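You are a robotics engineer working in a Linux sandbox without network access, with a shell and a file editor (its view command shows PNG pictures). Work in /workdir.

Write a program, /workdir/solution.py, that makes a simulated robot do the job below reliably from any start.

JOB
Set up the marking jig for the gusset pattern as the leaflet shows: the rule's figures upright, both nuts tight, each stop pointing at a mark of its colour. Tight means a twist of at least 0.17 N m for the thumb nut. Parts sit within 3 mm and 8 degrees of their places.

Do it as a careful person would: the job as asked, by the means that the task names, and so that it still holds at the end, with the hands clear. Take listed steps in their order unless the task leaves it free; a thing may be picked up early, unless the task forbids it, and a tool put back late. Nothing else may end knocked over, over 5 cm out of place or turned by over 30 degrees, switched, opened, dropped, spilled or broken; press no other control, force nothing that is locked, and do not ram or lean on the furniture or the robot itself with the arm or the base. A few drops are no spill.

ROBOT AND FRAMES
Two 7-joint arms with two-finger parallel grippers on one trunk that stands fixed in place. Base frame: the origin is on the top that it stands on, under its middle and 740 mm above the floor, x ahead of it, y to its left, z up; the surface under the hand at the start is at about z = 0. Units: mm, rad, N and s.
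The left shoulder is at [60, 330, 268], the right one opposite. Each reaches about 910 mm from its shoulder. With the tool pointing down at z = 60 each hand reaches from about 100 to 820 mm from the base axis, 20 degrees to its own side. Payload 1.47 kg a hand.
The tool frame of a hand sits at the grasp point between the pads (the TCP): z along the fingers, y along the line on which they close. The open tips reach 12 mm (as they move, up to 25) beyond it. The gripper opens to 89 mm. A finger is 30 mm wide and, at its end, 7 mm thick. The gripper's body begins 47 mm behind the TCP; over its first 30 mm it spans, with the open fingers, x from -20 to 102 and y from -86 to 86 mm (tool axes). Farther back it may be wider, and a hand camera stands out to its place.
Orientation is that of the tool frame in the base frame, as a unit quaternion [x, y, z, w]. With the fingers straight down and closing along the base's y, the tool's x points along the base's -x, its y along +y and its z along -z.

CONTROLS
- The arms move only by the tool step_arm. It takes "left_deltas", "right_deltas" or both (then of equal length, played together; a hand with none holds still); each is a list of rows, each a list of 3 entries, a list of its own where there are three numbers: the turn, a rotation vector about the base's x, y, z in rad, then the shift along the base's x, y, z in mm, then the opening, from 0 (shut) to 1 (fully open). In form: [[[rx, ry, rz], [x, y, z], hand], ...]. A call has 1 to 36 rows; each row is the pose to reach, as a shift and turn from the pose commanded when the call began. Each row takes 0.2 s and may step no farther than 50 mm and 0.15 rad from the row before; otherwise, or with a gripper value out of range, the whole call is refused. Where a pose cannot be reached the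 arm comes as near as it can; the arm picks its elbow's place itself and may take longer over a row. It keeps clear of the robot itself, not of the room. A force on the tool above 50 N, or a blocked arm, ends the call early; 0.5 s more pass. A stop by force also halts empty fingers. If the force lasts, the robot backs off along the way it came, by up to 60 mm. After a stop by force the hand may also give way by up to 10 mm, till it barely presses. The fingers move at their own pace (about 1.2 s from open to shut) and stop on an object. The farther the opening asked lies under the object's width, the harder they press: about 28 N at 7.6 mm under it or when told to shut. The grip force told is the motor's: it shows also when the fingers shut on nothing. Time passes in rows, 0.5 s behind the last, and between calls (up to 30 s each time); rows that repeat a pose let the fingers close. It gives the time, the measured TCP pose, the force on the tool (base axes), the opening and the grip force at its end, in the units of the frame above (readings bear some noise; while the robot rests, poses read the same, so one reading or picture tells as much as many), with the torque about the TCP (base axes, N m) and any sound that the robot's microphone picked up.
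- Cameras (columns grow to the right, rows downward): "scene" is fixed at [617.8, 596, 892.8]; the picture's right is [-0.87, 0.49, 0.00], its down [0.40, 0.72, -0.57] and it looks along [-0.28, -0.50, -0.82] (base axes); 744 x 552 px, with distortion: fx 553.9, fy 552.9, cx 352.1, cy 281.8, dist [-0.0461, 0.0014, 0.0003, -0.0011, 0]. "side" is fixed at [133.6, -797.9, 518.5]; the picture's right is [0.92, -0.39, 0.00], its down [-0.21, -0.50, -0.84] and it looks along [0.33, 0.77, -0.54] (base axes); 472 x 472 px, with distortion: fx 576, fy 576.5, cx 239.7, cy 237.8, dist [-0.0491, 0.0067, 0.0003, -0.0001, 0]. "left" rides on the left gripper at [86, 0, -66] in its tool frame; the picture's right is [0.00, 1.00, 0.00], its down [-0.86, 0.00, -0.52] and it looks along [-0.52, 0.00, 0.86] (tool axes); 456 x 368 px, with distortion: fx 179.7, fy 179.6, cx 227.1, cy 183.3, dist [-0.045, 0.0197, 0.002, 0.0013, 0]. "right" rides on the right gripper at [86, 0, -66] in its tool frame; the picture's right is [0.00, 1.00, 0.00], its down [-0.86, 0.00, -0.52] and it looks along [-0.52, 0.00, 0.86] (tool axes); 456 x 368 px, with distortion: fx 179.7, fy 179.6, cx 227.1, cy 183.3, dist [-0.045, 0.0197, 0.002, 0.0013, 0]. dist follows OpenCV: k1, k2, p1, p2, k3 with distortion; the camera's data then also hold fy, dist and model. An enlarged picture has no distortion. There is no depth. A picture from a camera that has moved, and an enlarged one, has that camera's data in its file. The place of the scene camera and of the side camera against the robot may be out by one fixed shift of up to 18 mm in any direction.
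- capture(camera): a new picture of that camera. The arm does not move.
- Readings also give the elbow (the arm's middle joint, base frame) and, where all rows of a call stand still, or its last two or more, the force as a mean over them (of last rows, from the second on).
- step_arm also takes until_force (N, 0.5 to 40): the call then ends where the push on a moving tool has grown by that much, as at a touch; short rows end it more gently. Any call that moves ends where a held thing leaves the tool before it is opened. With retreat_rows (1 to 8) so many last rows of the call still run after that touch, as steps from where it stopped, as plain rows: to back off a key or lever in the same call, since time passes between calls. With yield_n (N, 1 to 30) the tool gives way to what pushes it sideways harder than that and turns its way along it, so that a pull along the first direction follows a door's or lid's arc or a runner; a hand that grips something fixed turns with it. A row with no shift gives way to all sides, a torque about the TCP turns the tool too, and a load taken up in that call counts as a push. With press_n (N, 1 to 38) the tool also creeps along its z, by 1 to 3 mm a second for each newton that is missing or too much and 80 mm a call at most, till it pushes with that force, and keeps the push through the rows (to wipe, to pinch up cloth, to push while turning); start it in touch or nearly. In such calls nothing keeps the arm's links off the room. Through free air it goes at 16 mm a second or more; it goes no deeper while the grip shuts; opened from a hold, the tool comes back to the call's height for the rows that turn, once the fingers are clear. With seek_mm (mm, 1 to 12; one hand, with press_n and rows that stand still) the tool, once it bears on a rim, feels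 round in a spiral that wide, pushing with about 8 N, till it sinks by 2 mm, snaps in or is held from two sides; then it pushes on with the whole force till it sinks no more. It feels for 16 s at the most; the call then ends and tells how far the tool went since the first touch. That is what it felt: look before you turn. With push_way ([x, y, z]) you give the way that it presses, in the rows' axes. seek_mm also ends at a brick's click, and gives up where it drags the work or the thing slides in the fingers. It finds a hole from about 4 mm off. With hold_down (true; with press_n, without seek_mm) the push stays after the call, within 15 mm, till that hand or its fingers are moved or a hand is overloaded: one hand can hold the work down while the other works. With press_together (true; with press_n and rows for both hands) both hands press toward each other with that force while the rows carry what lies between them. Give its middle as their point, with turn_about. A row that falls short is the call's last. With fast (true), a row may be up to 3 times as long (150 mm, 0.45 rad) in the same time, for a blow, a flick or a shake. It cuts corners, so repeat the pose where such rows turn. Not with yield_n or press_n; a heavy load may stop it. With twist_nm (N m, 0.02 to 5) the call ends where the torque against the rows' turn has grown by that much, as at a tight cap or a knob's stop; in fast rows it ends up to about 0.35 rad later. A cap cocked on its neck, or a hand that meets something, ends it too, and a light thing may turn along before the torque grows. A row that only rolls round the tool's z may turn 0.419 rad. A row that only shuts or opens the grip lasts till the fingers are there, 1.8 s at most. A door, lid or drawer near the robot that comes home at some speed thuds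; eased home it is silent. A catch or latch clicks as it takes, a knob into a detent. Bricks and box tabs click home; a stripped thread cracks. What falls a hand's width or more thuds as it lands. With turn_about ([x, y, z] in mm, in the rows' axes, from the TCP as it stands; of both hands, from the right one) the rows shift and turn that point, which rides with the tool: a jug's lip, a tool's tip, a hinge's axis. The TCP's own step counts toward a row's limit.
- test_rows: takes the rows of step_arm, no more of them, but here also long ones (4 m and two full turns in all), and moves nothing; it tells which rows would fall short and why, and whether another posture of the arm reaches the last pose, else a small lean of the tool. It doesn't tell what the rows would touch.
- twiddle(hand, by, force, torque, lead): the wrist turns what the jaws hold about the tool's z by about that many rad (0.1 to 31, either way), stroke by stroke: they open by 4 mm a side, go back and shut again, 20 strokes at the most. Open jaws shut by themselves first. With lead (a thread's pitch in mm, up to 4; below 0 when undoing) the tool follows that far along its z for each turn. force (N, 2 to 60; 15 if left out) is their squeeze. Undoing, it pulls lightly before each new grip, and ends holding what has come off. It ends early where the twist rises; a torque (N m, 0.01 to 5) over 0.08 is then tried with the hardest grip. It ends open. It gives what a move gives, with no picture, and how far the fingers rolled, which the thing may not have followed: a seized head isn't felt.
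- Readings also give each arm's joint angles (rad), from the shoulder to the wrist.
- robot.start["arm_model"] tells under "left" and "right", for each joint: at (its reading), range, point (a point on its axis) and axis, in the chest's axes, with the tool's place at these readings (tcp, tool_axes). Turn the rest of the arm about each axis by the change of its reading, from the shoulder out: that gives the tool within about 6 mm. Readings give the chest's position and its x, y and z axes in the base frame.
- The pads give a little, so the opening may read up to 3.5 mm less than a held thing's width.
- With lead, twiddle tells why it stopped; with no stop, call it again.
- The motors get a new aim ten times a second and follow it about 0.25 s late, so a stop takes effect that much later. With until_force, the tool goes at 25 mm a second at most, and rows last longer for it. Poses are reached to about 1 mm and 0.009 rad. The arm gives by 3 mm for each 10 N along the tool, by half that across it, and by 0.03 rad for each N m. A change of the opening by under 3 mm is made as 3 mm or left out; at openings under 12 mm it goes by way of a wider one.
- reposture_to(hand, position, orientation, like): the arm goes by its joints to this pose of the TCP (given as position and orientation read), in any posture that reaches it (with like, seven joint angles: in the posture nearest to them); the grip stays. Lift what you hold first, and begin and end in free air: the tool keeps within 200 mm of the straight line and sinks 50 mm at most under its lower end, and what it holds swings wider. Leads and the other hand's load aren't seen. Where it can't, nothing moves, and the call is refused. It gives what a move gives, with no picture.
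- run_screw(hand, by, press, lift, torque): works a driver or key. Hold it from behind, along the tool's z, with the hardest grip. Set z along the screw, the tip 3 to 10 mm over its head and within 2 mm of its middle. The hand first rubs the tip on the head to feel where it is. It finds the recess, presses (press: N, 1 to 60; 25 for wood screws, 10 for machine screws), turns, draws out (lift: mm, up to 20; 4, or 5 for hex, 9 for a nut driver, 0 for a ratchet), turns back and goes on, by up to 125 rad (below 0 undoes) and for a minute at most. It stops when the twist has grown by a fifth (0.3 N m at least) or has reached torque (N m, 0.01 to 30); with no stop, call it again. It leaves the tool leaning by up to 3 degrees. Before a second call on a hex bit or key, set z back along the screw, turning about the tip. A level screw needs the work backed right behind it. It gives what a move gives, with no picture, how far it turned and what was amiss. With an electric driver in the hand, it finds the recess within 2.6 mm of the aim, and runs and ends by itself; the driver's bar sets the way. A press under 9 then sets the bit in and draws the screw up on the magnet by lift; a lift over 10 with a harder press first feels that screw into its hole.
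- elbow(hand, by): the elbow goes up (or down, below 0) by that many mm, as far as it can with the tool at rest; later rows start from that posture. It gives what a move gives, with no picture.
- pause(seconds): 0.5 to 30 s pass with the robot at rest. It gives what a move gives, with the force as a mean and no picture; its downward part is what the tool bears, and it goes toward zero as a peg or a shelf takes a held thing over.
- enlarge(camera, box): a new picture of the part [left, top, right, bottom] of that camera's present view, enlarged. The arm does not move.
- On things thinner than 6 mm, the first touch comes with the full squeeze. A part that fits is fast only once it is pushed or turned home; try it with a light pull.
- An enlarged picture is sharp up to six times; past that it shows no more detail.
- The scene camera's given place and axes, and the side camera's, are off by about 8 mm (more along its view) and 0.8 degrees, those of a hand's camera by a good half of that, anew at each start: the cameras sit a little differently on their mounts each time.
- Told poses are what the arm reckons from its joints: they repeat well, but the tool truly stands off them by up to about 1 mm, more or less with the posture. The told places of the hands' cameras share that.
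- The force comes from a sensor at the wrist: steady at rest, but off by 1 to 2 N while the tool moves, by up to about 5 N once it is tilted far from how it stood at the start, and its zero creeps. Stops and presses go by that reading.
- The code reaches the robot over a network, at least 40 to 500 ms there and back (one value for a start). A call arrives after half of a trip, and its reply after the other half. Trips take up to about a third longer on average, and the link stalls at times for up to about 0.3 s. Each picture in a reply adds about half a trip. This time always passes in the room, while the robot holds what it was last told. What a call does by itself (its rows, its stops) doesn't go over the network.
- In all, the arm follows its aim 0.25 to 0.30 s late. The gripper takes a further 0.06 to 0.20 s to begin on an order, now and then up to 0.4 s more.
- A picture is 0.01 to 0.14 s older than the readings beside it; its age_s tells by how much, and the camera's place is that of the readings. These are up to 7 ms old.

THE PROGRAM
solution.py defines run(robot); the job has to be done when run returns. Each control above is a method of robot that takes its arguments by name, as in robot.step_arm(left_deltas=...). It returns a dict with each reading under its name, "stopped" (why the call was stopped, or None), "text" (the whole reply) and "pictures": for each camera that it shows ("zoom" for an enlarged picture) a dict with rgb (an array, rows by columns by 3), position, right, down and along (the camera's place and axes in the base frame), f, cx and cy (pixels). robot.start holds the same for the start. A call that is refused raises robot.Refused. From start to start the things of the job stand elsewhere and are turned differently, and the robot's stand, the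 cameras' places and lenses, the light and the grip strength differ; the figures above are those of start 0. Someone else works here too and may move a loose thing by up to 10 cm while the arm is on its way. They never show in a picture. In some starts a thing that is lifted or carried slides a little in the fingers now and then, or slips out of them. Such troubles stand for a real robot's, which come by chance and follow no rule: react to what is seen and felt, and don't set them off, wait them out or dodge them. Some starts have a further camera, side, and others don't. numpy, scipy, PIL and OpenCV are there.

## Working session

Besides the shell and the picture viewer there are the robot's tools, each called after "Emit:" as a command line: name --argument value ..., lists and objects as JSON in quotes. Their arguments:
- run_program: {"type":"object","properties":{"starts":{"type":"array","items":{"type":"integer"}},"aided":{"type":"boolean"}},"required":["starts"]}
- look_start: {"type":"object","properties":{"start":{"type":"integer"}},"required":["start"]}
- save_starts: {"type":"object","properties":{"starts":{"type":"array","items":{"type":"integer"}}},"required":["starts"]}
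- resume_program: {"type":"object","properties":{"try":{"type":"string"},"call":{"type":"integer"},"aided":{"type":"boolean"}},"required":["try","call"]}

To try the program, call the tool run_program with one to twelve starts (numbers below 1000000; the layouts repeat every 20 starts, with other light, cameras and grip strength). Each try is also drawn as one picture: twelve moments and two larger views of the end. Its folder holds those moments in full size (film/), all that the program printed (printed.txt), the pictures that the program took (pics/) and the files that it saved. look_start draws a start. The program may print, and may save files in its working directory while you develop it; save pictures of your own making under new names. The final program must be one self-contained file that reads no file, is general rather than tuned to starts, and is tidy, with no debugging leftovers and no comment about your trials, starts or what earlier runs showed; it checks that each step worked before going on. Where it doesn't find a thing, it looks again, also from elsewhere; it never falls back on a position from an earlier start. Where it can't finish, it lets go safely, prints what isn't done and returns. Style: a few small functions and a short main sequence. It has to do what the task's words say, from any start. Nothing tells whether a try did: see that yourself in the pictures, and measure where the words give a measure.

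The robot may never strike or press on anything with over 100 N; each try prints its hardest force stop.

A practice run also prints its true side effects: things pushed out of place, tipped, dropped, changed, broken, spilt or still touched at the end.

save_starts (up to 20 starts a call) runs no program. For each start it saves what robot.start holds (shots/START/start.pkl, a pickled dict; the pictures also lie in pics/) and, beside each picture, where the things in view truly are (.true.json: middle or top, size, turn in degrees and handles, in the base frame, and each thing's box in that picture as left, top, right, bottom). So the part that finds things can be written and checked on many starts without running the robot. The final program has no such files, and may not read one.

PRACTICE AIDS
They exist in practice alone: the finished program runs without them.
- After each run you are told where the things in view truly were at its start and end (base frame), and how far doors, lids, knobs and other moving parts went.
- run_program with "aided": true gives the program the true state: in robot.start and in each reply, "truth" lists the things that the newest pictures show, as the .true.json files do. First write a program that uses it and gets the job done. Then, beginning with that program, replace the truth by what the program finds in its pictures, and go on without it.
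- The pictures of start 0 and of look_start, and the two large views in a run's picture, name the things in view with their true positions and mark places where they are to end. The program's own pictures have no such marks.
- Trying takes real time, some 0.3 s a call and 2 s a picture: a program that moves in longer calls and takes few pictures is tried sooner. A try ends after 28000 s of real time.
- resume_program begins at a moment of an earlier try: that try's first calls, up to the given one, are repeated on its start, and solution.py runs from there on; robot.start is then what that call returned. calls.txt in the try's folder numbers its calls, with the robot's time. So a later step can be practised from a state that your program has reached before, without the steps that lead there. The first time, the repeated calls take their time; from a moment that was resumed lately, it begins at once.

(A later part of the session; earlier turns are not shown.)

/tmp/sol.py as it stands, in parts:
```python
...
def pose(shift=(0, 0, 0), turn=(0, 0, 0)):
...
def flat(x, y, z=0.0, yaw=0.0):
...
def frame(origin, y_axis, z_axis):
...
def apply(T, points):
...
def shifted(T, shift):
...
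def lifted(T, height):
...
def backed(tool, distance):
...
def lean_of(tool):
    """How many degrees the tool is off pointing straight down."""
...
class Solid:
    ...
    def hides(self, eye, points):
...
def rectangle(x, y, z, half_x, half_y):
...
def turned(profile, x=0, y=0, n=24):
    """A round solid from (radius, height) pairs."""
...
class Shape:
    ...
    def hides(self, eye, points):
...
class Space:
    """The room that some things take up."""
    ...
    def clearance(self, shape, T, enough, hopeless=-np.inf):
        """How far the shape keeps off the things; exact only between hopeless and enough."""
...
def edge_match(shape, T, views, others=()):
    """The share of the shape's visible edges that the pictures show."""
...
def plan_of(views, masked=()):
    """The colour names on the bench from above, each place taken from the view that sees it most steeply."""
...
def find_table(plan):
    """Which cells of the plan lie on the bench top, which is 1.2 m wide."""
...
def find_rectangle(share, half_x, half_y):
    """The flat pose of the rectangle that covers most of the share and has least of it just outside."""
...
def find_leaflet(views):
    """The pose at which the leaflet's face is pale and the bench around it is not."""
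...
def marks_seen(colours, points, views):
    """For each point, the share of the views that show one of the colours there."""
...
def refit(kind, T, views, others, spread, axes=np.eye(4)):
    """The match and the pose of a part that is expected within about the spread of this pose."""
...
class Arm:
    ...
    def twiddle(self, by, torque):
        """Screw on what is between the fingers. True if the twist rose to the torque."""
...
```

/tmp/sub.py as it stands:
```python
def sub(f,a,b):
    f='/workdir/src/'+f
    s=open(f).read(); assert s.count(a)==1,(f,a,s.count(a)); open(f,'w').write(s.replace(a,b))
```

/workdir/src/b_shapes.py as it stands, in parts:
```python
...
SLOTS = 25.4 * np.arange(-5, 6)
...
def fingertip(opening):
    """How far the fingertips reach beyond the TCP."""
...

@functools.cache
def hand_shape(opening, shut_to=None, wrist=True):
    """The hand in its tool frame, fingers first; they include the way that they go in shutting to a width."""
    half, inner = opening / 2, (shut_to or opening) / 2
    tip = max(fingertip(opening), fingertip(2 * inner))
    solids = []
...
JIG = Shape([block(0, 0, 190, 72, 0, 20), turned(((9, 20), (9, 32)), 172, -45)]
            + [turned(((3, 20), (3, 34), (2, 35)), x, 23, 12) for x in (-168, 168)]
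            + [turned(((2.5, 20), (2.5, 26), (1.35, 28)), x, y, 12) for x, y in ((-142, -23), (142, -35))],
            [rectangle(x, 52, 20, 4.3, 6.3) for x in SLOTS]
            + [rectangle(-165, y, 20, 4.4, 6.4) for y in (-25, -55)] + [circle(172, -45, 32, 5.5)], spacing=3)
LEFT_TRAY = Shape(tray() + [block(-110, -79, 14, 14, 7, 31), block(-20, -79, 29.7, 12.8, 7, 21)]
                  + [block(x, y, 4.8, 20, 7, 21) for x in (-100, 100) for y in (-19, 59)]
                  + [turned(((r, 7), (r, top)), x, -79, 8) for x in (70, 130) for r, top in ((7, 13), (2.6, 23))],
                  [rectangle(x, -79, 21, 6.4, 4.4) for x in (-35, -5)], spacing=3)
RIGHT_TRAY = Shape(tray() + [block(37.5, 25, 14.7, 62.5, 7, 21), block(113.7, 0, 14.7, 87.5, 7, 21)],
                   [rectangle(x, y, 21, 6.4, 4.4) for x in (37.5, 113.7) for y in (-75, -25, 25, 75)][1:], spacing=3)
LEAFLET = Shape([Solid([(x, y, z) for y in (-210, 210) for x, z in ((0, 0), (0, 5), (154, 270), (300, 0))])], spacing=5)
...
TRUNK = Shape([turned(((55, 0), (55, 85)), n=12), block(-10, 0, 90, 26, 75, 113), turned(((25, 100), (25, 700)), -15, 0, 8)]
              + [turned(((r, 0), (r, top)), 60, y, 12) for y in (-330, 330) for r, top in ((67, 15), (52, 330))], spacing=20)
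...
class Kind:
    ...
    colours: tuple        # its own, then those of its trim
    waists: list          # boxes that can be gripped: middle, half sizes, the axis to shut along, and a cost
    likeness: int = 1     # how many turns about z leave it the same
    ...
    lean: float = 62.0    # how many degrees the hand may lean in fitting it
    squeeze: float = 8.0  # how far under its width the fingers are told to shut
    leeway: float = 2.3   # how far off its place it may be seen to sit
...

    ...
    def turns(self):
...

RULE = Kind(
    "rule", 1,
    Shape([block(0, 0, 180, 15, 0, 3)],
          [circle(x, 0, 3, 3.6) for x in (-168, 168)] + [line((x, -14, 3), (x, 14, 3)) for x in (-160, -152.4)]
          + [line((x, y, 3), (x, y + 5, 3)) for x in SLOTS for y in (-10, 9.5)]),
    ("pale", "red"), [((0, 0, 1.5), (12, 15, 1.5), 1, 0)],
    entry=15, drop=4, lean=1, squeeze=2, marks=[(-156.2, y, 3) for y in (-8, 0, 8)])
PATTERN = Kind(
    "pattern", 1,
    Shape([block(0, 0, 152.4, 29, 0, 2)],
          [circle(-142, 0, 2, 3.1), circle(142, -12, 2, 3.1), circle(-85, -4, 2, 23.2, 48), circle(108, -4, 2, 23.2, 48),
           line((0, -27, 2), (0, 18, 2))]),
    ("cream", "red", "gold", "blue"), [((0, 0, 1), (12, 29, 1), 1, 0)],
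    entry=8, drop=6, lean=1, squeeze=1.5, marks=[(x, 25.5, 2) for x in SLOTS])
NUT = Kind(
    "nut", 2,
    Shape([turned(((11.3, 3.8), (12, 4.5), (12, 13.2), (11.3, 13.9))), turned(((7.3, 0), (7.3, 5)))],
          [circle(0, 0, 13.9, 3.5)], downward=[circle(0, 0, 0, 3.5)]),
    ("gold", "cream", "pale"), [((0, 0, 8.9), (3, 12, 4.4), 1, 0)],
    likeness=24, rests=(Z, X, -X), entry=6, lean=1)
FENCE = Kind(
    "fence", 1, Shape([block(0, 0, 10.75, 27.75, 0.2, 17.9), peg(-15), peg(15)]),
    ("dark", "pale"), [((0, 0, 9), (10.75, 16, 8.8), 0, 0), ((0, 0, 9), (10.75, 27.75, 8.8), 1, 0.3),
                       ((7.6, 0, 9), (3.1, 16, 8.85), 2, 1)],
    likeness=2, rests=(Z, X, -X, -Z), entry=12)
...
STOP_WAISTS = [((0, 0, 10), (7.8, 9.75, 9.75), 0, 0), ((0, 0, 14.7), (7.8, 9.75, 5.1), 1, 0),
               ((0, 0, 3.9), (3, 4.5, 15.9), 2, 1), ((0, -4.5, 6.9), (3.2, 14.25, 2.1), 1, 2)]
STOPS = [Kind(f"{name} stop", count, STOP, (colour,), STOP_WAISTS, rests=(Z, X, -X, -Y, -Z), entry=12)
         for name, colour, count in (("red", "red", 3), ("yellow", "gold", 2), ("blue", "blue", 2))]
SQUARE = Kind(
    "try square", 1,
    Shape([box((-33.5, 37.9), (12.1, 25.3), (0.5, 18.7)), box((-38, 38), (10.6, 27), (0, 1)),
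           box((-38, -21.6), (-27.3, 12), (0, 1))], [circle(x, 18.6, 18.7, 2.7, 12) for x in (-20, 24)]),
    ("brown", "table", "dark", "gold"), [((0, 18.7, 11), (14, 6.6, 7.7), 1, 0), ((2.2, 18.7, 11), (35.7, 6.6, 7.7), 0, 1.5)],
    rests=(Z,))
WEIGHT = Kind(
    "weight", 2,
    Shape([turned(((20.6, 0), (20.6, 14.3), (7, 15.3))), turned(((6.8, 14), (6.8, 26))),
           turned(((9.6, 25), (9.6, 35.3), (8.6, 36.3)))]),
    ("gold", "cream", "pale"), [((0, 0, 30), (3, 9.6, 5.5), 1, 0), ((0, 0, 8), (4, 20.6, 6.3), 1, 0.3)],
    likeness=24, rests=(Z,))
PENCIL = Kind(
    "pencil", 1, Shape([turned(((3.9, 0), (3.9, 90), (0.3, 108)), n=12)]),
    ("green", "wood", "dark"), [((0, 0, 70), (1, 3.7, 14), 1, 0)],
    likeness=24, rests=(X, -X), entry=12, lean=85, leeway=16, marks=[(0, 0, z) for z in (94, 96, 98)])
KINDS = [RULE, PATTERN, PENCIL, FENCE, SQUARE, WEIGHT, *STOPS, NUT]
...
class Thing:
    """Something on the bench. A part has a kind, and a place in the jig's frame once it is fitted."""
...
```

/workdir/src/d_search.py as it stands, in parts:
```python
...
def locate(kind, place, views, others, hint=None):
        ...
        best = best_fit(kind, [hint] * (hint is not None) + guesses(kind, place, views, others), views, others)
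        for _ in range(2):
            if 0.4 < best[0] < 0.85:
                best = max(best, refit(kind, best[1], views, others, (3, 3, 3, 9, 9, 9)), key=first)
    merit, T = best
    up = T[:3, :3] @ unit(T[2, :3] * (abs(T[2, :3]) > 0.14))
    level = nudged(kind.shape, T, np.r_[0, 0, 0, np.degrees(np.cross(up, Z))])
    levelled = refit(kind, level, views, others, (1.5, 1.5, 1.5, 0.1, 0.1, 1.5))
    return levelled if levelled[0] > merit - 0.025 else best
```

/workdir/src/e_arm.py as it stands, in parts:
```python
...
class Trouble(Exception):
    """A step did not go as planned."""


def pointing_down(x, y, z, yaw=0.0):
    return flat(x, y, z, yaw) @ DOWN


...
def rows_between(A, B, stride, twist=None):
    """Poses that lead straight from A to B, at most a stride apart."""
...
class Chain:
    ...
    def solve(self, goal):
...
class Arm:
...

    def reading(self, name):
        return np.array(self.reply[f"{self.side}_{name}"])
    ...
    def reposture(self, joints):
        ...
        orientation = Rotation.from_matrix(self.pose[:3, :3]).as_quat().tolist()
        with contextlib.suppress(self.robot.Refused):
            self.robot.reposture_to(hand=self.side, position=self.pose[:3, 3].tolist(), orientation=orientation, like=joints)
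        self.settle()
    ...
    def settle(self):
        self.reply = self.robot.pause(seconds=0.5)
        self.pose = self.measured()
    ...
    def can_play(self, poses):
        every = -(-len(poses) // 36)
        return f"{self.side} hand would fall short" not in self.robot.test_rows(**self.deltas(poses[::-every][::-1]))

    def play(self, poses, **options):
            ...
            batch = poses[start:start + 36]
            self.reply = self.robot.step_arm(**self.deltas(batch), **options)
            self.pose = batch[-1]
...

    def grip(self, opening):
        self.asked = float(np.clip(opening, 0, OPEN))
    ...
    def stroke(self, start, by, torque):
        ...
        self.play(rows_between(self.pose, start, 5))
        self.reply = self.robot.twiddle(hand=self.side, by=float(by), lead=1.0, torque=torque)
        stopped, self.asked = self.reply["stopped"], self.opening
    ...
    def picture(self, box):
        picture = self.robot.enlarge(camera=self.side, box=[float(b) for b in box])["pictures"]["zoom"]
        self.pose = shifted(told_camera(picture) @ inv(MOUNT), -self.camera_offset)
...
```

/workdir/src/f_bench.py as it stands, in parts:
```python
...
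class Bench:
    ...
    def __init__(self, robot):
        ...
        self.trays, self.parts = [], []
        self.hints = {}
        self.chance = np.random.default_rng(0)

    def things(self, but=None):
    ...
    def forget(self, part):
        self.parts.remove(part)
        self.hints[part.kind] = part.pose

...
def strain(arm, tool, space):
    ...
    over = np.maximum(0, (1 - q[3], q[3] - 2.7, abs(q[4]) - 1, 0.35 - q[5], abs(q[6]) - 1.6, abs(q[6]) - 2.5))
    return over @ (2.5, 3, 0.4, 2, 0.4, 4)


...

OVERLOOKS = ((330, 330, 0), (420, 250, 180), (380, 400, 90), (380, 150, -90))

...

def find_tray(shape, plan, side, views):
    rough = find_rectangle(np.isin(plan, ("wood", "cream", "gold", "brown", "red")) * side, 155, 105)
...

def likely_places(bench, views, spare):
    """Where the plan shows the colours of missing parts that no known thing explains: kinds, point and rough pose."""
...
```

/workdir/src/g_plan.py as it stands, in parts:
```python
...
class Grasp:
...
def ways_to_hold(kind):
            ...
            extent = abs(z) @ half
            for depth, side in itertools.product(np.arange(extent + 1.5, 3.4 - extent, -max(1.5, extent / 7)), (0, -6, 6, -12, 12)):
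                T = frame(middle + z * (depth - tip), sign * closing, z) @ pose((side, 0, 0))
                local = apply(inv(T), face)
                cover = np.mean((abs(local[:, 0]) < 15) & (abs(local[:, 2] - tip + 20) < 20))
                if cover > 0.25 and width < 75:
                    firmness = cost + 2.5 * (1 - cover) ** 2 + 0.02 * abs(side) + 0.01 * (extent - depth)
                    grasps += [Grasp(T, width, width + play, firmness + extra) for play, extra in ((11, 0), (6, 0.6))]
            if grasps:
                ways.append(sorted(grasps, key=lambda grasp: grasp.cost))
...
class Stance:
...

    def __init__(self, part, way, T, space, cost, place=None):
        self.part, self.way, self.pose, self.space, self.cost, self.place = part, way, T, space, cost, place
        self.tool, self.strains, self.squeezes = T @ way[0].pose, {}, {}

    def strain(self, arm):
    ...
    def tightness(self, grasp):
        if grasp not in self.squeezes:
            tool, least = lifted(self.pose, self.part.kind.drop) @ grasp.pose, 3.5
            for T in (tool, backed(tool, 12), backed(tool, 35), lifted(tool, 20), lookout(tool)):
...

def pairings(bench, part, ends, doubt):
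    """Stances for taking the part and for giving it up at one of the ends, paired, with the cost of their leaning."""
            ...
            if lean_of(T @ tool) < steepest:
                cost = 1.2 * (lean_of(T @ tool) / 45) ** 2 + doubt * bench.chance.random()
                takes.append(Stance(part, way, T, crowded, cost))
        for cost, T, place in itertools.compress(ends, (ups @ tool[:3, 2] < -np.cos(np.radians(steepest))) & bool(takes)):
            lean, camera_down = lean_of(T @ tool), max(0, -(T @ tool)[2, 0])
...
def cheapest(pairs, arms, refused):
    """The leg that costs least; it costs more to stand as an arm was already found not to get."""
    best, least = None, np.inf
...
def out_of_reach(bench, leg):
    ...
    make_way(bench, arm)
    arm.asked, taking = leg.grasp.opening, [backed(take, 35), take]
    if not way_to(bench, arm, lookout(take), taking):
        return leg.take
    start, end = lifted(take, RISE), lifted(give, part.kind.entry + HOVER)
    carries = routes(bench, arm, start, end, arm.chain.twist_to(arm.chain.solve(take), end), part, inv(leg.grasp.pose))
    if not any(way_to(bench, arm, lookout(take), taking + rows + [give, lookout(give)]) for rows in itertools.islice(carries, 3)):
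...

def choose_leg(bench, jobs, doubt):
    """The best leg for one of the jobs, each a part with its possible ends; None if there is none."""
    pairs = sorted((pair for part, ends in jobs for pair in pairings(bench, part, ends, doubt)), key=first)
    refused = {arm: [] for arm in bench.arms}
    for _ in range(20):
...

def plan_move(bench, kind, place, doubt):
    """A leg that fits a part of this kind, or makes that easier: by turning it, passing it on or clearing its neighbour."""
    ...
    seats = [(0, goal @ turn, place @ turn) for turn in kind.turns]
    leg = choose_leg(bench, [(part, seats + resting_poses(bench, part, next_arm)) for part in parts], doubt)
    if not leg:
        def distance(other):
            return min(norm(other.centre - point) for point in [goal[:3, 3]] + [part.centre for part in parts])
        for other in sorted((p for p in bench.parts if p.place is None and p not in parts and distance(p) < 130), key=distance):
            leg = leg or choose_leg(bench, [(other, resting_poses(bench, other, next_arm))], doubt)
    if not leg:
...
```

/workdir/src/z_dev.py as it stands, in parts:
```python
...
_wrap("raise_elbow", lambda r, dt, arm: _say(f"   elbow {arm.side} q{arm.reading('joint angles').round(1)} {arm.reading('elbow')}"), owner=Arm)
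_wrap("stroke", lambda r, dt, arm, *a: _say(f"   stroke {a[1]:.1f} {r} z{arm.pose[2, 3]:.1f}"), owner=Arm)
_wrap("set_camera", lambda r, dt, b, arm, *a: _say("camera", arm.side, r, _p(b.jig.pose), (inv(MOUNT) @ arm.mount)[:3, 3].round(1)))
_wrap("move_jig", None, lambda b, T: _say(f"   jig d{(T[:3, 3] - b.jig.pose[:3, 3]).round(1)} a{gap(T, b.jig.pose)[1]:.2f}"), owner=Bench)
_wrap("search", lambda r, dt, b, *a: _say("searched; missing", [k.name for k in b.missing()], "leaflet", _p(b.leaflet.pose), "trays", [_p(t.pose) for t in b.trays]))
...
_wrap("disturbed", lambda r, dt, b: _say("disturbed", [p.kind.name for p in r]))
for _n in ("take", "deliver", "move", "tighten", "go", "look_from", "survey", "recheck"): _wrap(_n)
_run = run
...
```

```bash
cd /workdir; cp -r src /tmp/src_016; cat > /tmp/e.py <<'E'
import sys; sys.path.insert(0,'/tmp')
from sub import sub
# ---- shapes
sub('b_shapes.py','''    squeeze: float = 8.0  # how''','''    bite: float = 0.0     # how far under a flat strip the fingertips reach to hold it by its edges
    squeeze: float = 8.0  # how''')
sub('b_shapes.py','''    waists: list          # boxes''','''    waists: list = ()     # boxes''')
sub('b_shapes.py','''    ("pale", "red"), [((0, 0, 1.5), (12, 15, 1.5), 1, 0)],
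    entry=15, drop=4, lean=1, squeeze=2, marks''','''    ("pale", "red"), entry=15, drop=8, lean=45, bite=6.5, squeeze=2.5, marks''')
sub('b_shapes.py','''    ("cream", "red", "gold", "blue"), [((0, 0, 1), (12, 29, 1), 1, 0)],
    entry=8, drop=6, lean=1, squeeze=1.5, marks''','''    ("cream", "red", "gold", "blue"), entry=8, drop=8, lean=45, bite=3.7, squeeze=2.5, marks''')
sub('b_shapes.py','((0, -4.5, 6.9), (3.2, 14.25, 2.1), 1, 2)]','((0, -4.5, 6.9), (0.5, 14.25, 0.5), 1, 2)]')
sub('b_shapes.py','[((0, 0, 70), (1, 3.7, 14), 1, 0)],','[((0, 0, 70), (3, 3.7, 14), 1, 0)],')
sub('b_shapes.py','entry=12, lean=85, leeway=16,','entry=26, lean=85, leeway=16,')
sub('b_shapes.py','''likeness=24, rests=(Z, X, -X), entry=6, lean=1)''','''likeness=24, rests=(Z, X, -X), entry=6, lean=1, leeway=4.8)''')
# ---- plan
sub('g_plan.py','''@functools.cache
def ways_to_hold(kind):
    """For each direction from which the fingers can take the kind by a waist, its grasps, the firmest first."""
    ways = []
''','''def with_play(T, width, cost):
    """A grasp with much and with little play between the open fingers and the part."""
    return [Grasp(T, width, width + play, cost + extra) for play, extra in ((11, 0), (6, 0.6))]


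def ways_to_pinch(strip):
    """A strip is held by its edges: deep where there is room under it, else between the corners of leaning pads."""
    width = np.ptp(strip.shape.corners[:, 1])
    pinches = ((0, 0, strip.bite, 0), (0.7, 15, 1, 10), (-0.7, -15, 1, 10))
    return [with_play(pointing_down(0, 0, -depth, yaw) @ pose(turn=(0, lean, 0)) @ pose((side, 0, -fingertip(width))), width, cost)
            for yaw in (0, np.pi) for lean, side, depth, cost in pinches]


@functools.cache
def ways_to_hold(kind):
    """For each direction from which the fingers can take the kind, its grasps, the firmest first."""
    ways = ways_to_pinch(kind) if kind.bite else []
''')
sub('g_plan.py','''            for depth, side in itertools.product(np.arange(extent + 1.5, 3.4 - extent, -max(1.5, extent / 7)), (0, -6, 6, -12, 12)):
                T = frame(middle + z * (depth - tip), sign * closing, z) @ pose((side, 0, 0))
                local = apply(inv(T), face)
                cover = np.mean((abs(local[:, 0]) < 15) & (abs(local[:, 2] - tip + 20) < 20))
                if cover > 0.25 and width < 75:
                    firmness = cost + 2.5 * (1 - cover) ** 2 + 0.02 * abs(side) + 0.01 * (extent - depth)
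                    grasps += [Grasp(T, width, width + play, firmness + extra) for play, extra in ((11, 0), (6, 0.6))]
''','''            depths = np.arange(max(extent + 2, 6), 5.3 - extent, -max(1.5, extent / 7))
            for depth, side in itertools.product(depths, (0, -6, 6, -12, 12)):
                T = frame(middle + z * (depth - tip), sign * closing, z) @ pose((side, 0, 0))
                local = apply(inv(T), face)
                cover = np.mean((abs(local[:, 0]) < 15) & (abs(local[:, 2] - tip + 21) < 19))
                if cover > 0.2:
                    grasps += with_play(T, width, cost + 2.5 * (1 - cover) ** 2 + 0.02 * abs(side) + 0.01 * (extent - depth))
''')
sub('g_plan.py','''    def __init__(self, part, way, T, space, cost, place=None):
        self.part, self.way, self.pose, self.space, self.cost, self.place = part, way, T, space, cost, place
''','''    def __init__(self, part, way, T, space, cost, place=None):
        self.part, self.way, self.pose, self.space, self.cost, self.place = part, way, T, space, cost, place
        self.drop = min(part.kind.drop, 2 if place is None else np.inf)
''')
sub('g_plan.py','lifted(self.pose, self.part.kind.drop) @ grasp.pose','lifted(self.pose, self.drop) @ grasp.pose')
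sub('g_plan.py','def pairings(bench, part, ends, doubt):','def pairings(bench, part, ends):')
sub('g_plan.py','''                cost = 1.2 * (lean_of(T @ tool) / 45) ** 2 + doubt * bench.chance.random()
                takes.append(Stance(part, way, T, crowded, cost))
''','''                takes.append(Stance(part, way, T, crowded, 1.2 * (lean_of(T @ tool) / 45) ** 2))
''')
sub('g_plan.py','def choose_leg(bench, jobs, doubt):','def choose_leg(bench, jobs):')
sub('g_plan.py','pairings(bench, part, ends, doubt)), key=first)','pairings(bench, part, ends)), key=first)')
sub('g_plan.py','refused = {arm: [] for arm in bench.arms}','refused = {arm: [stance for other, stance in bench.setbacks if other is arm] for arm in bench.arms}')
sub('g_plan.py','it costs more to stand as an arm was already found not to get.','it costs more to stand much as the arm has already failed to.')
sub('g_plan.py','def plan_move(bench, kind, place, doubt):','def plan_move(bench, kind, place):')
sub('g_plan.py','for part in parts], doubt)','for part in parts])')
sub('g_plan.py','next_arm))], doubt)','next_arm))])')
# ---- bench
sub('f_bench.py','''        self.hints = {}
        self.chance = np.random.default_rng(0)
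''','''        self.hints, self.setbacks = {}, []
''')
sub('f_bench.py','''        self.parts.remove(part)
''','''        self.parts = [other for other in self.parts if other is not part]
''')
sub('f_bench.py','''    return over @ (2.5, 3, 0.4, 2, 0.4, 4)
''','''    blind = TRUNK.hides(apply(tool, MOUNT[:3, 3]), apply(tool, rectangle(0, 0, 25, 20, 20))).any()
    return over @ (2.5, 3, 0.4, 2, 0.4, 4) + 3 * blind
''')
s=open('/workdir/src/f_bench.py').read()
a=s.index('def find_tray('); b=s.index('def likely_places(')
s=s[:a]+'''def follow_jig(bench, views):
    """Correct the jig's pose from views that should show it about where it was."""
    T = fit(JIG, bench.jig.pose, views, (5, 5, 0.7, 0.1, 0.1, 1.5), bench.parts, (8, 4))
    if edge_match(JIG, T, views, bench.parts) < 0.48:
        raise JigMoved("the jig is not where it was")
    bench.move_jig(T)


def find_board(shape, share, views, *known):
    """The pose of the jig or a tray: where the plan shows its colours, or one of the known poses if that fits better."""
    rough = find_rectangle(share, *shape.corners.max(0)[:2] - 4)
    poses = [fit(shape, T, views, (6, 6, 0.3, 0.1, 0.1, 2), slides=(10, 6))
             for T in (*known, rough, rough @ flat(0, 0, 0, np.pi))]
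    return max(poses, key=lambda T: edge_match(shape, T, views))


def survey(bench, attempt):
    """Find the jig, the leaflet and the trays, and set both cameras; returns views of the whole bench."""
    tiles = overview(bench, attempt)
    views = sum(tiles.values(), [])
    plan = plan_of(views)
    bench.top = find_table(plan)
    bench.leaflet = Thing(LEAFLET, find_leaflet(views))
    bench.jig = Thing(JIG, find_rectangle((plan == "pale") * bench.top, 190, 72))
    if not all(set_camera(bench, arm, tiles[arm], attempt) for arm in reversed(tiles)):
        raise Trouble("the jig was not found")
    bench.leaflet.pose, wooden = find_leaflet(views), np.isin(plan_of(views), TRAY_COLOURS) * bench.top
    leftward = PLAN[..., 1] > bench.jig.pose[1, 3]
    bench.trays = [Thing(shape, find_board(shape, wooden * side, tiles[arm]))
                   for shape, side, arm in zip((LEFT_TRAY, RIGHT_TRAY), (leftward, ~leftward), bench.arms)]
    return views


def resurvey(bench, attempt):
    """Find the jig and the trays near where they were; returns views of the whole bench."""
    views = sum(overview(bench, attempt).values(), [])
    plan = plan_of(views, [bench.leaflet])
    for board, colours in zip((bench.jig, *bench.trays), (("pale", "cream"), TRAY_COLOURS, TRAY_COLOURS)):
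        nearby = norm(PLAN - board.centre, axis=2) < board.shape.radius + 100
        board.pose = find_board(board.shape, np.isin(plan, colours) * nearby * bench.top, views, board.pose)
    bench.move_jig(bench.jig.pose)
    return views


def take_stock(bench, attempt):
    """See anew where everything is; the rule, the pattern and the pencil are first looked for on their racks."""
    views = resurvey(bench, attempt) if bench.trays else survey(bench, attempt)
    bench.parts = [part for part in bench.parts if part.place is not None]
    racks = {RULE: (0, -19, 21), PATTERN: (0, 59, 21), PENCIL: (-110, -79, 7)}
    bench.hints = {kind: bench.trays[0].pose @ pose(racks[kind]) for kind in bench.missing() if kind in racks}
    search(bench, views)


'''+s[b:]
s=s.replace('''OVERLOOKS = ((330''','''TRAY_COLOURS = ("wood", "cream", "gold", "brown", "red")
OVERLOOKS = ((330''')
open('/workdir/src/f_bench.py','w').write(s)
sub('e_arm.py','''    """A step did not go as planned."""
''','''    """A step did not go as planned."""


class JigMoved(Trouble):
    """The jig has to be found anew."""
''')
sub('e_arm.py','''    def grip(self, opening):''','''    def seek(self):
        """Feel around for the hole on whose rim the held part stands, and push the part into it."""
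        self.play([self.pose], press_n=8, seek_mm=4, push_way=[0, 0, -1])
        self.settle()

    def grip(self, opening):''')
E
python /tmp/e.py
cat > src/h_work.py <<'E'
# ---------------------------------------------------------------- moving a part

RISE, HOVER = 45, 25
STUD_THREAD = 6


def offset(kind, T, goal, height_share=0.6):
    """How far the farthest corner of a part lies from where it would be at the goal; height counts less."""
    corners = kind.shape.corners * (Z if kind.likeness > 2 else 1)
    misses = [apply(T, corners) - apply(goal @ turn, corners) for turn in kind.turns[:2]]
    return norm(np.array(misses) * (1, 1, height_share), axis=2).max(1).min()


def scaled(kind, spread):
    """The spread of a small part's pose as it is for this kind: the longer it is, the less it can be turned."""
    return np.array(spread) * np.repeat((1, min(1, 50 / kind.shape.radius)), 3)


def look_at(bench, arm, part, spread, views=()):
    """Take one more picture of a part that lies about where it is expected, and correct its pose."""
    views = [*views, arm.zoom(part.centre, 1.15 * part.shape.radius + 8)]
    merit, T = refit(part.kind, part.pose, views, bench.beside(part), scaled(part.kind, spread))
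    if merit < 0.55:
        bench.forget(part)
        raise Trouble(f"the {part.kind.name} is not where it was expected")
    part.pose = T
    return views


def reach_for(bench, arm, part, grasp_pose):
    """Bring the open fingers around the part, looking twice on the way."""
    expected, spread = part.pose, (2, 2, 1.5, 1, 1, 3)
    travel(bench, arm, lookout(part.pose @ grasp_pose))
    views = look_at(bench, arm, part, spread)
    if arm.feel(backed(part.pose @ grasp_pose, 35), 10) > 3:
        raise Trouble(f"something is in the way of the {part.kind.name}")
    look_at(bench, arm, part, spread, views)
    distance, angle = gap(part.pose, expected)
    if distance > 6 or angle > 8:
        raise Trouble(f"the {part.kind.name} has moved")
    if arm.feel(part.pose @ grasp_pose, 2.5, 4) > 2.5 + part.kind.drop / 8:
        raise Trouble(f"the fingers don't get around the {part.kind.name}")


def take(bench, leg):
    """Grip the part and lift it."""
    arm, part, grasp = leg.arm, leg.take.part, leg.grasp
    part.pose = leg.take.pose
    reach_for(bench, arm, part, grasp.pose)
    arm.grip(grasp.width - part.kind.squeeze)
    if not arm.grips(grasp.width):
        raise Trouble(f"the fingers missed the {part.kind.name}")
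    arm.part, arm.hold = part, inv(arm.pose) @ part.pose
    arm.hold[1, 3] = inv(grasp.pose)[1, 3]
    if arm.feel(lifted(arm.pose, RISE), 5, 12) > 5 or not arm.grips(grasp.width):
        raise Trouble(f"the {part.kind.name} did not come up")


def aim(bench, leg):
    """See how the part sits in the fingers and where the jig lies; returns the tool's pose with the part at its end."""
    arm, part, kind = leg.arm, leg.take.part, leg.take.part.kind
    part.pose = arm.pose @ arm.hold
    views = [arm.zoom(part.centre, 1.15 * part.shape.radius + 12)]
    merit, T = 0, arm.pose @ arm.hold
    for spread in ((2, 0.5, 2, 1, 2, 1), (8, 0.5, 6, 1.5, 14, 1.5)):
        if merit < 0.7:
            found = refit(kind, arm.pose @ arm.hold, views, bench.beside(part), scaled(kind, spread), arm.pose)
            merit, T = max((merit, T), found, key=first)
    if not arm.grips(leg.grasp.width) or (merit < 0.5 and leg.give.place is not None):
        raise Trouble(f"the {kind.name} has slipped")
    if merit >= 0.5:
        part.pose, arm.hold = T, inv(arm.pose) @ T
    if leg.give.place is None:
        return leg.give.pose @ inv(arm.hold)
    if not kind.bite:
        views.append(arm.zoom(apply(bench.jig.pose, leg.give.place[:3, 3]), 130))
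    follow_jig(bench, views)
    return bench.jig.pose @ leg.give.place @ inv(arm.hold)


def line_up(bench, leg, height):
    """Hold the part this high right over its end; returns the tool's pose with the part there."""
    arm, part = leg.arm, leg.take.part
    for look in range(4):
        goal = aim(bench, leg)
        if look and offset(part.kind, part.pose, lifted(goal @ arm.hold, height), 0.2) < 0.8:
            break
        if Space(bench.things(part)).clearance(leg.grasp.hand, lifted(goal, 1.3 * part.kind.drop), 1) < -1.5:
            raise Trouble(f"the {part.kind.name} has slid too far in the fingers")
        arm.feel(lifted(goal, height))
    return goal


def lower(arm, goal):
    """Lower the held part to about the goal's height; after a touch, go on from where the hand has given way to."""
    kind, aim_at = arm.part.kind, lifted(goal, -1.5)
    for force in (4, 6, 9):
        if arm.feel(aim_at, 1.5, force) < kind.drop + 4.5:
            return True
        aim_at = lifted(arm.pose, aim_at[2, 3] - arm.pose[2, 3])
    return False


def true_up(arm, goal):
    """Slide a part that stands free sideways till the hand is within a millimetre of the goal."""
    for _ in range(4):
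        arm.settle()
        miss = (goal - arm.pose)[:3, 3] * (1, 1, 0)
        if norm(miss) < 0.9:
            break
        arm.play([shifted(arm.pose, 0.8 * miss)])


def deliver(bench, leg):
    """Carry the part over its end, line it up, and lower it till it or a finger touches."""
    arm, part, kind = leg.arm, leg.take.part, leg.take.part.kind
    entry = 0 if leg.give.place is None else kind.entry
    travel(bench, arm, lifted(leg.give.pose @ inv(arm.hold), kind.entry + HOVER))
    for _ in range(3):
        goal = line_up(bench, leg, entry + 6)
        down = lower(arm, goal)
        if not down and entry and not kind.bite and arm.grips(leg.grasp.width):
            arm.seek()
            down = arm.pose[2, 3] < goal[2, 3] + 3
        if down:
            if leg.give.place is not None and not entry:
                true_up(arm, goal)
            part.pose = goal @ arm.hold
            return
        arm.feel(lifted(goal, entry + 12), 5, 12)
    raise Trouble(f"the {kind.name} does not go in")


def let_go(arm, opening):
    arm.part = None
    arm.grip(opening)
    start = arm.pose
    arm.feel(backed(start, 35), 5, 10)
    arm.play(rows_between(arm.pose, lookout(start), 25))


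def put_back(bench, leg):
    """After trouble: lower what the hand still holds where it came from, let go, and have the part looked for."""
    arm, part = leg.arm, leg.take.part
    if arm.part and arm.grips(leg.grasp.width):
        with contextlib.suppress(Trouble):
            if gap(arm.pose @ arm.hold, leg.take.pose)[0] > 15:
                travel(bench, arm, lifted(leg.take.pose @ inv(arm.hold), RISE))
        arm.feel(lifted(arm.pose, -arm.pose[2, 3]), 3, 4)
    if arm.part:
        part.pose = arm.pose @ arm.hold
        part.pose[2, 3] = min(part.pose[2, 3], 25)
    let_go(arm, leg.grasp.opening)
    bench.forget(part)


def move(bench, leg):
    """Do one leg and see where the part has come to lie. A stance that fails is kept in mind."""
    for step, stance in ((take, leg.take), (deliver, leg.give)):
        try:
            step(bench, leg)
        except Trouble:
            bench.setbacks.append((leg.arm, stance))
            put_back(bench, leg)
            raise
    let_go(leg.arm, leg.grasp.opening)
    leg.take.part.moves += 1
    look_at(bench, leg.arm, leg.take.part, (1.5, 1.5, 1, 2, 2, 2))


def put_in_place(bench, kind, place):
    """Bring a part of this kind to its place, given in the jig's frame, and return it."""
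    for _ in range(8):
        if bench.hints or not bench.loose(kind):
            search(bench)
        for part in bench.parts:
            if part.kind is kind and offset(kind, part.pose, bench.jig.pose @ place) < kind.leeway:
                part.place, bench.setbacks = place, []
                return part
        if not bench.loose(kind):
            raise Trouble(f"the {kind.name} was not found")
        leg = plan_move(bench, kind, place)
        try:
            move(bench, leg)
        except JigMoved:
            raise
        except Trouble as trouble:
            print(f"Trying again: {trouble}.")
    raise Trouble(f"the {kind.name} could not be fitted")


# ---------------------------------------------------------------- the nuts

def plan_strokes(bench, nut):
    """An arm, the grasp with which its strokes on the nut begin, and how far it is free to roll from there."""
    space = Space(bench.things(nut))
    grasps = np.array([pointing_down(0, 0, fingertip(24) - 2.5) @ turn for turn in NUT.turns])
    arms = sorted(bench.arms, key=lambda arm: arm.distance_to(nut.centre) + 200 * arm.parked)
    for steps, arm in itertools.product((10, 6, 3), arms):
        costs = [strain(arm, T, space) + 9 * (space.clearance(hand_shape(38), T, 3) < 3) for T in nut.pose @ grasps]
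        for cost, k in sorted((np.roll(costs, -k)[:steps + 1].max(), k) for k in range(len(grasps))):
            if cost < 2.5:
                make_way(bench, arm)
                arm.asked, stroke = 36, nut.pose @ np.roll(grasps, -k, 0)[:steps + 1]
                if way_to(bench, arm, lookout(stroke[0]), stroke):
                    return arm, grasps[k], steps * 2 * np.pi / len(grasps)
    raise Trouble("no hand has room to turn the nut")


def screw_on(bench, x):
    """Set a nut on the stud at this x, screw it down until the twist rises, and give it one more hard stroke."""
    nut = put_in_place(bench, NUT, flat(x, 23, 23 + STUD_THREAD))
    nut.pose, seat = bench.jig.pose @ nut.place, lifted(nut.place, -STUD_THREAD)
    arm, grasp_pose, sweep = plan_strokes(bench, nut)
    travel(bench, arm, lookout(nut.pose @ grasp_pose))
    for distance in (35, 0):
        follow_jig(bench, [arm.zoom(nut.centre, 130)])
        if arm.feel(backed(nut.pose @ grasp_pose, distance), 5, 4) > 2.5:
            let_go(arm, 36)
            bench.forget(nut)
            raise Trouble("the fingers don't get around the nut")
    start = arm.pose
    firm = any(arm.stroke(start, sweep, 0.2) for _ in range(int(2 * np.pi * (STUD_THREAD + 2) / sweep)))
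    arm.stroke(start, 0.7, 0.26)
    let_go(arm, 36)
    follow_jig(bench, [arm.zoom(nut.centre, 130)])
    nut.pose = bench.jig.pose @ seat
    look_at(bench, arm, nut, (0.5, 0.5, 3, 1, 1, 1))
    if not firm or offset(NUT, nut.pose, bench.jig.pose @ seat, 1) > 4:
        raise Trouble("a nut is not tight")
    nut.place = seat


# ---------------------------------------------------------------- the job

def read_marks(bench):
    """For each kind of stop, the slots (their x in the jig) that face the pattern's marks of its colour."""
    pattern = next(part for part in bench.parts if part.kind is PATTERN)
    arm = min(bench.arms, key=lambda arm: arm.distance_to(pattern.centre) + 200 * arm.parked)
    views = []
    for turn in (0, 90, -90, 45):
        look_from(bench, arm, pattern.centre, 260, turn)
        views += [arm.zoom(apply(pattern.pose, (x, 20, 2)), 85) for x in (-65, 65)]
        T = fit(pattern.shape, pattern.pose, views, (2, 2, 0.5, 0.1, 0.1, 0.5), bench.beside(pattern))
        slots = {kind: SLOTS[marks_seen(kind.colours, apply(T, PATTERN.marks), views) > 0.45] for kind in STOPS}
        if all(len(slots[kind]) == kind.count for kind in STOPS):
            return slots
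    raise Trouble("the pattern's marks could not be read")


def disturbed(bench):
    """Look over the jig from two sides; returns the parts that have left their places."""
    found = []
    for side in (-1, 1):
        parts = [part for part in bench.parts if part.place is not None and part.kind not in (RULE, PATTERN, NUT)
                 and side * (part.place[0, 3] - 1) > 0]
        middle = apply(bench.jig.pose, (90 * side, 0, 20))
        arm, shots = min(bench.arms, key=lambda arm: arm.distance_to(middle) + 200 * arm.parked), []
        for turn in (-70, 70):
            look_from(bench, arm, middle, 280, turn)
            shots.append([arm.zoom(middle, 150)] + [arm.zoom(part.centre, 1.15 * part.shape.radius + 15) for part in parts])
        wide_views, *close_views = map(list, zip(*shots))
        follow_jig(bench, wide_views)
        for part, views in zip(parts, close_views):
            merit, T = refit(part.kind, part.pose, views, bench.beside(part), (1.5, 1.5, 1, 2, 2, 2))
            if merit < 0.55 or offset(part.kind, T, part.pose) > part.kind.leeway:
                found.append(part)
    return found


def recheck(bench):
    """See that all parts are still in their places, and put back those that aren't."""
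    for part in disturbed(bench):
        bench.forget(part)
        persist(bench, put_in_place, part.kind, part.place)


def persist(bench, step, *arguments):
    """Do a step of the job; after trouble, take stock anew and try again."""
    for attempt in range(4):
        try:
            if attempt or not bench.trays:
                take_stock(bench, attempt)
            return step(bench, *arguments)
        except Trouble as trouble:
            if attempt == 3:
                raise
            print(f"Looking again: {trouble}.")


def assemble(bench):
    """The leaflet's steps, in its order."""
    persist(bench, put_in_place, RULE, flat(0, 23, 20))
    for x in (-168, 168):
        persist(bench, screw_on, x)
    persist(bench, put_in_place, FENCE, flat(-165, -40, 20))
    persist(bench, put_in_place, PATTERN, flat(0, -23, 20))
    for kind, slots in persist(bench, read_marks).items():
        for x in slots:
            persist(bench, put_in_place, kind, flat(x, 52, 20))
    persist(bench, put_in_place, SQUARE, flat(38, -20.2, 22))
    for x in (-85, 108):
        persist(bench, put_in_place, WEIGHT, flat(x, -27, 22))
    persist(bench, put_in_place, PENCIL, flat(172, -45, 6))
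    persist(bench, recheck)


def run(robot):
    bench = Bench(robot)
    try:
        assemble(bench)
        print("The jig is set up.")
    except (Trouble, robot.Refused) as trouble:
        undone = [kind.name for kind in KINDS if bench.loose(kind) or kind in bench.missing()]
        print(f"Not done: {trouble}. Still to be fitted: {', '.join(undone) or 'nothing'}.")
    for arm in bench.arms:
        with contextlib.suppress(Trouble, robot.Refused):
            park(bench, arm)
E
python - <<'E'
import sys; sys.path.insert(0,'/tmp')
from sub import sub
sub('z_dev.py','"move", "tighten", "go", "look_from", "survey", "recheck")','"move", "screw_on", "go", "look_from", "survey", "recheck", "take_stock")')
sub('z_dev.py','''_wrap("move_jig", None,''','''_wrap("seek", lambda r, dt, arm: _say(f"   SEEK {arm.pose[:3, 3].round(1)} F{arm.reading('contact_force')}"), owner=Arm)
_wrap("true_up", lambda r, dt, arm, goal: _say(f"   trued {(arm.pose - goal)[:3, 3].round(1)}"))
_wrap("resurvey", lambda r, dt, b, *a: _say("RESURVEY", _p(b.jig.pose), [_p(t.pose) for t in b.trays]))
_wrap("move_jig", None,''')
sub('z_dev.py','z{arm.pose[2, 3]:.1f}")','{arm.pose[:3, 3].round(1)}")')
E
cat /tmp/p1.py
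```

```text
exec(open('/tmp/a3.py').read().split("if __name__")[0])
import sys
RES=pickle.load(open('/tmp/RES.pkl','rb'))
KK={k.name:k for k in KINDS}
class Mock:
    class Refused(Exception): pass
    def __init__(s,n): s.start=pickle.load(open(f'/workdir/shots/{n}/start.pkl','rb'))
def mockplay(arm,poses,**o):
    arm.parked=False
    q=arm.chain.solve(poses[-1])
    if q is None: print('   !!',arm.side,poses[-1][:3,3].round()); q=arm.reading('joint angles')
    r=dict(arm.reply); r[arm.side+'_joint angles']=q; r[arm.side+'_width']=arm.asked; arm.reply=r; arm.pose=poses[-1]
    arm.rows=getattr(arm,'rows',0)+len(poses)
    return True
def mockre(arm,j):
    r=dict(arm.reply); r[arm.side+'_joint angles']=np.array(j); arm.reply=r
Arm.raise_elbow=lambda s:(mockre(s,s.chain.solve(s.pose)),setattr(s,"parked",False)); Arm.reposture=mockre; Arm.play=mockplay; Arm.can_play=lambda s,p:all(s.chain.solve(T) is not None for T in p[-3:])
def setup(n):
    L,th,J=calload(n); b=Bench(Mock(n))
    b.jig=Thing(JIG,J); b.trays=[Thing(LEFT_TRAY,TR[n,'left']),Thing(RIGHT_TRAY,TR[n,'right'])]; b.leaflet=Thing(LEAFLET,LF[n])
    b.top=find_table(plan_of(sel(L,'survey')))
    for r in RES:
        if r[0]==n: b.parts.append(Thing(KK[r[1]].shape,r[4],KK[r[1]]))
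    for k,nm,z in((RULE,'inch rule',21),(PATTERN,'gusset',21)):
        b.parts.append(Thing(k.shape,lifted(tpose(th,nm),z),k))
    return b
def sim(n):
    b=setup(n); print('== start',n,b.jig.pose[:2,3].round(),round(np.degrees(yaw_of(b.jig.pose))))
    jobs=[(RULE,flat(0,23,20)),(NUT,flat(-168,23,29)),(FENCE,flat(-165,-40,20)),(PATTERN,flat(0,-23,20))]
    jobs+=[(k,flat(25.4*(i-6),52,20)) for k,ii in zip(STOPS,((1,4,7),(2,9),(6,11))) for i in ii]
    jobs+=[(SQUARE,flat(38,-20.2,22)),(WEIGHT,flat(-85,-27,22)),(WEIGHT,flat(108,-27,22)),(PENCIL,flat(172,-45,20))]
    legs=0
    for kind,place in jobs:
        for it in range(6):
            t=time.time()
            try: leg=plan_move(b,kind,place,0)
            except Trouble as e: print('  XX',kind.name,e); break
            part=leg.take.part; g=leg.grasp; legs+=1
            print(f"  {part.kind.name:11s} {leg.arm.side[0]} up{np.degrees(np.arccos(part.pose[2,2].clip(-1,1))):4.0f} w{g.width:5.1f} gc{g.cost:.1f} lean{lean_of(leg.take.pose@g.pose):3.0f}>{lean_of(leg.give.pose@g.pose):3.0f} str {leg.take.strain(leg.arm):.1f} {leg.give.strain(leg.arm):.1f} tight {leg.take.tightness(g):.1f} {leg.give.tightness(g):.1f}",'SEAT' if leg.give.place is not None else f"rest {leg.give.pose[:3,3].round()} up{np.degrees(np.arccos(leg.give.pose[2,2].clip(-1,1))):.0f}",f"{time.time()-t:.1f}s")
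            arm=leg.arm; arm.asked=g.opening
            try:
                travel(b,arm,lookout(leg.take.pose@g.pose)); arm.play([leg.take.pose@g.pose,lifted(leg.take.pose@g.pose,RISE)])
                arm.part,arm.hold=part,inv(g.pose)
                travel(b,arm,lifted(leg.give.pose@g.pose,part.kind.entry+HOVER)); arm.play([leg.give.pose@g.pose,lookout(leg.give.pose@g.pose)])
            except Trouble as e: print('  XX',e)
            arm.part=None
            part.pose=leg.give.pose; part.moves+=1
            if leg.give.place is not None: part.place=place; break
    print('  legs',legs,'rows',[a.rows for a in b.arms])
if __name__=='__main__':
    for n in map(int,sys.argv[1:]): sim(n)
```

```bash
cd /workdir; export OMP_NUM_THREADS=1 OPENBLAS_NUM_THREADS=1; cat > /tmp/e.py <<'E'
import sys; sys.path.insert(0,'/tmp')
from sub import sub
sub('e_arm.py','''    def reading(self, name):''','''    def ask(self, control, **arguments):
        try:
            return getattr(self.robot, control)(**arguments)
        except self.robot.Refused as refusal:
            raise Trouble(f"the robot refused: {refusal}") from refusal

    def reading(self, name):''')
sub('e_arm.py','''        with contextlib.suppress(self.robot.Refused):
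            self.robot.reposture_to(hand=self.side, position=self.pose[:3, 3].tolist(), orientation=orientation, like=joints)''','''        with contextlib.suppress(Trouble):
            self.ask("reposture_to", hand=self.side, position=self.pose[:3, 3].tolist(), orientation=orientation, like=joints)''')
sub('e_arm.py','''        with contextlib.suppress(self.robot.Refused):
            self.robot.elbow(hand=self.side, by=300)''','''        with contextlib.suppress(Trouble):
            self.ask("elbow", hand=self.side, by=300)''')
sub('e_arm.py','self.robot.pause(seconds=0.5)','self.ask("pause", seconds=0.5)')
sub('e_arm.py','self.robot.test_rows(**self','self.ask("test_rows", **self')
sub('e_arm.py','self.robot.step_arm(**self','self.ask("step_arm", **self')
sub('e_arm.py','self.robot.twiddle(hand','self.ask("twiddle", hand')
sub('e_arm.py','self.robot.enlarge(camera','self.ask("enlarge", camera')
sub('h_work.py','except (Trouble, robot.Refused) as trouble:','except Trouble as trouble:')
sub('h_work.py','contextlib.suppress(Trouble, robot.Refused)','contextlib.suppress(Trouble)')
sub('h_work.py','''    for part in disturbed(bench):
        bench.forget(part)
        persist(bench, put_in_place, part.kind, part.place)
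''','''    for _ in range(2):
        strays = disturbed(bench)
        for part in strays:
            bench.forget(part)
            persist(bench, put_in_place, part.kind, part.place)
        if not strays:
            break
''')
sub('g_plan.py','''    arm.asked, taking = leg.grasp.opening, [backed(take, 35), take]
    if not way_to(bench, arm, lookout(take), taking):''','''    arm.asked, taking, joints = leg.grasp.opening, [backed(take, 35), take], arm.chain.solve(take)
    if joints is None or not way_to(bench, arm, lookout(take), taking):''')
sub('g_plan.py','twist_to(arm.chain.solve(take), end)','twist_to(joints, end)')
E
python /tmp/e.py; sed -i 's/plan_move(b,kind,place,0)/plan_move(b,kind,place)/; s/flat(172,-45,20)/flat(172,-45,6)/' /tmp/p1.py
(python /tmp/p1.py 3 11 > /tmp/o1 2>&1 &); python /tmp/p1.py 2 14 > /tmp/o2 2>&1; sleep 45; cat /tmp/o1 /tmp/o2
```

```text
== start 2 [333. 148.] 155
  rule        l up   0 w 30.0 gc0.0 lean  0>  0 str 0.8 0.1 tight 0.3 0.8 SEAT 0.2s
  nut         l up  90 w 24.0 gc0.1 lean 10> 10 str 0.1 0.0 tight 0.3 0.0 rest [484. 267.  12.] up90 8.4s
  nut         l up  90 w 24.0 gc-0.0 lean  0>  0 str 0.0 0.0 tight 0.3 0.0 rest [267. -14.  12.] up90 7.6s
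  nut         l up  90 w 24.0 gc-0.0 lean  0>  0 str 0.0 0.0 tight 0.3 0.0 rest [484. 267.  12.] up90 5.6s
  nut         l up  90 w 24.0 gc-0.0 lean  0>  0 str 0.0 0.0 tight 0.3 0.0 rest [267. -14.  12.] up90 7.8s
  nut         l up  90 w 24.0 gc-0.0 lean  0>  0 str 0.0 0.0 tight 0.3 0.0 rest [484. 267.  12.] up90 5.5s
  nut         l up  90 w 24.0 gc-0.0 lean  0>  0 str 0.0 0.0 tight 0.3 0.0 rest [267. -14.  12.] up90 7.8s
  fence       l up  84 w 17.7 gc2.4 lean 16> 20 str 0.7 0.0 tight 0.6 0.0 rest [484. 263.  11.] up90 8.3s
  fence       r up  90 w 55.5 gc1.9 lean 30> 60 str 0.2 0.5 tight 0.3 0.4 SEAT 0.9s
  pattern     l up   0 w 58.0 gc0.0 lean  0>  0 str 0.4 0.3 tight 0.3 0.4 SEAT 0.1s
  red stop    l up   0 w 15.6 gc0.4 lean  0>  0 str 0.0 0.0 tight 0.3 0.0 SEAT 2.0s
  red stop    l up   0 w 19.5 gc0.4 lean  0>  0 str 0.0 0.0 tight 0.3 0.0 SEAT 0.9s
  red stop    r up   0 w 15.6 gc0.4 lean  0>  0 str 0.1 0.1 tight 0.3 0.0 SEAT 0.4s
  yellow stop r up   0 w 19.5 gc0.4 lean  0>  0 str 0.1 0.0 tight 0.3 0.0 SEAT 1.3s
  yellow stop r up 180 w 15.6 gc0.3 lean  0>  0 str 0.0 0.0 tight 0.3 0.0 rest [340. -38.  20.] up180 18.7s
  yellow stop l up 180 w 15.6 gc1.6 lean 30> 60 str 0.1 0.9 tight 2.3 0.2 rest [421. -42.  10.] up90 22.1s
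  yellow stop l up  90 w 15.6 gc0.9 lean 40> 50 str 0.0 0.5 tight 0.5 0.0 rest [348. -58.  12.] up0 2.4s
  yellow stop r up   0 w 19.5 gc0.4 lean  0>  0 str 0.1 0.1 tight 0.3 0.0 SEAT 0.6s
  blue stop   r up   0 w 19.5 gc0.4 lean  0>  0 str 0.0 0.0 tight 0.3 0.0 SEAT 1.6s
  blue stop   r up   0 w 19.5 gc0.4 lean  0>  0 str 0.0 0.1 tight 0.3 0.0 SEAT 0.5s
  try square  r up   0 w 13.2 gc0.3 lean 10> 10 str 1.1 0.0 tight 0.3 0.1 SEAT 1.1s
  weight      l up   0 w 19.2 gc-0.0 lean  0>  0 str 0.1 0.1 tight 0.3 0.0 SEAT 3.8s
  weight      l up   0 w 19.2 gc-0.0 lean 10> 10 str 0.0 0.7 tight 0.3 0.0 SEAT 3.7s
  pencil      r up   0 w  7.4 gc-0.0 lean 20> 20 str 0.1 0.1 tight 0.3 0.0 SEAT 1.5s
  legs 24 rows [626, 480]
== start 14 [334. 176.] 175
  rule        l up   0 w 30.0 gc0.0 lean  0>  0 str 0.0 1.2 tight 0.3 0.8 SEAT 0.1s
  nut         l up  20 w 24.0 gc0.5 lean 20>  0 str 0.0 0.0 tight 0.3 0.0 SEAT 0.5s
  fence       l up  45 w 55.5 gc1.2 lean 38> 10 str 0.0 0.1 tight 0.3 0.0 SEAT 0.6s
  pattern     l up   0 w 58.0 gc0.0 lean  0>  0 str 0.5 0.4 tight 0.3 0.4 SEAT 0.1s
  red stop    l up   0 w 15.6 gc0.4 lean  0>  0 str 0.0 0.0 tight 0.3 0.0 SEAT 1.0s
  red stop    l up   0 w 19.5 gc0.4 lean  0>  0 str 0.2 0.0 tight 0.3 0.0 SEAT 0.6s
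  red stop    r up 109 w 19.5 gc1.7 lean 59> 50 str 1.7 0.1 tight 1.7 0.1 rest [ 399. -340.   12.] up0 2.8s
  red stop    r up   0 w 15.6 gc0.4 lean  0>  0 str 0.1 0.0 tight 0.3 0.0 SEAT 0.4s
  yellow stop r up   0 w 19.5 gc0.5 lean  0>  0 str 0.0 0.0 tight 0.3 0.0 SEAT 1.0s
  yellow stop r up  18 w 19.5 gc0.4 lean 18>  0 str 0.0 0.1 tight 0.3 0.0 SEAT 0.6s
  blue stop   r up   0 w 19.5 gc0.5 lean  0>  0 str 0.0 0.0 tight 0.3 0.0 SEAT 1.2s
  blue stop   r up   0 w 19.5 gc0.4 lean  0>  0 str 0.0 0.1 tight 0.3 0.0 SEAT 0.6s
  try square  l up   0 w 13.2 gc0.3 lean  0>  0 str 0.1 0.8 tight 0.4 0.0 SEAT 0.6s
  weight      l up   0 w 19.2 gc-0.0 lean  0>  0 str 0.0 0.0 tight 0.3 0.0 SEAT 3.3s
  weight      r up   0 w 19.2 gc-0.0 lean 10> 10 str 0.5 0.1 tight 0.3 0.0 SEAT 4.7s
  pencil      r up   0 w  7.4 gc-0.0 lean 20> 20 str 0.1 0.0 tight 0.3 0.0 SEAT 1.0s
  legs 16 rows [399, 380]
```

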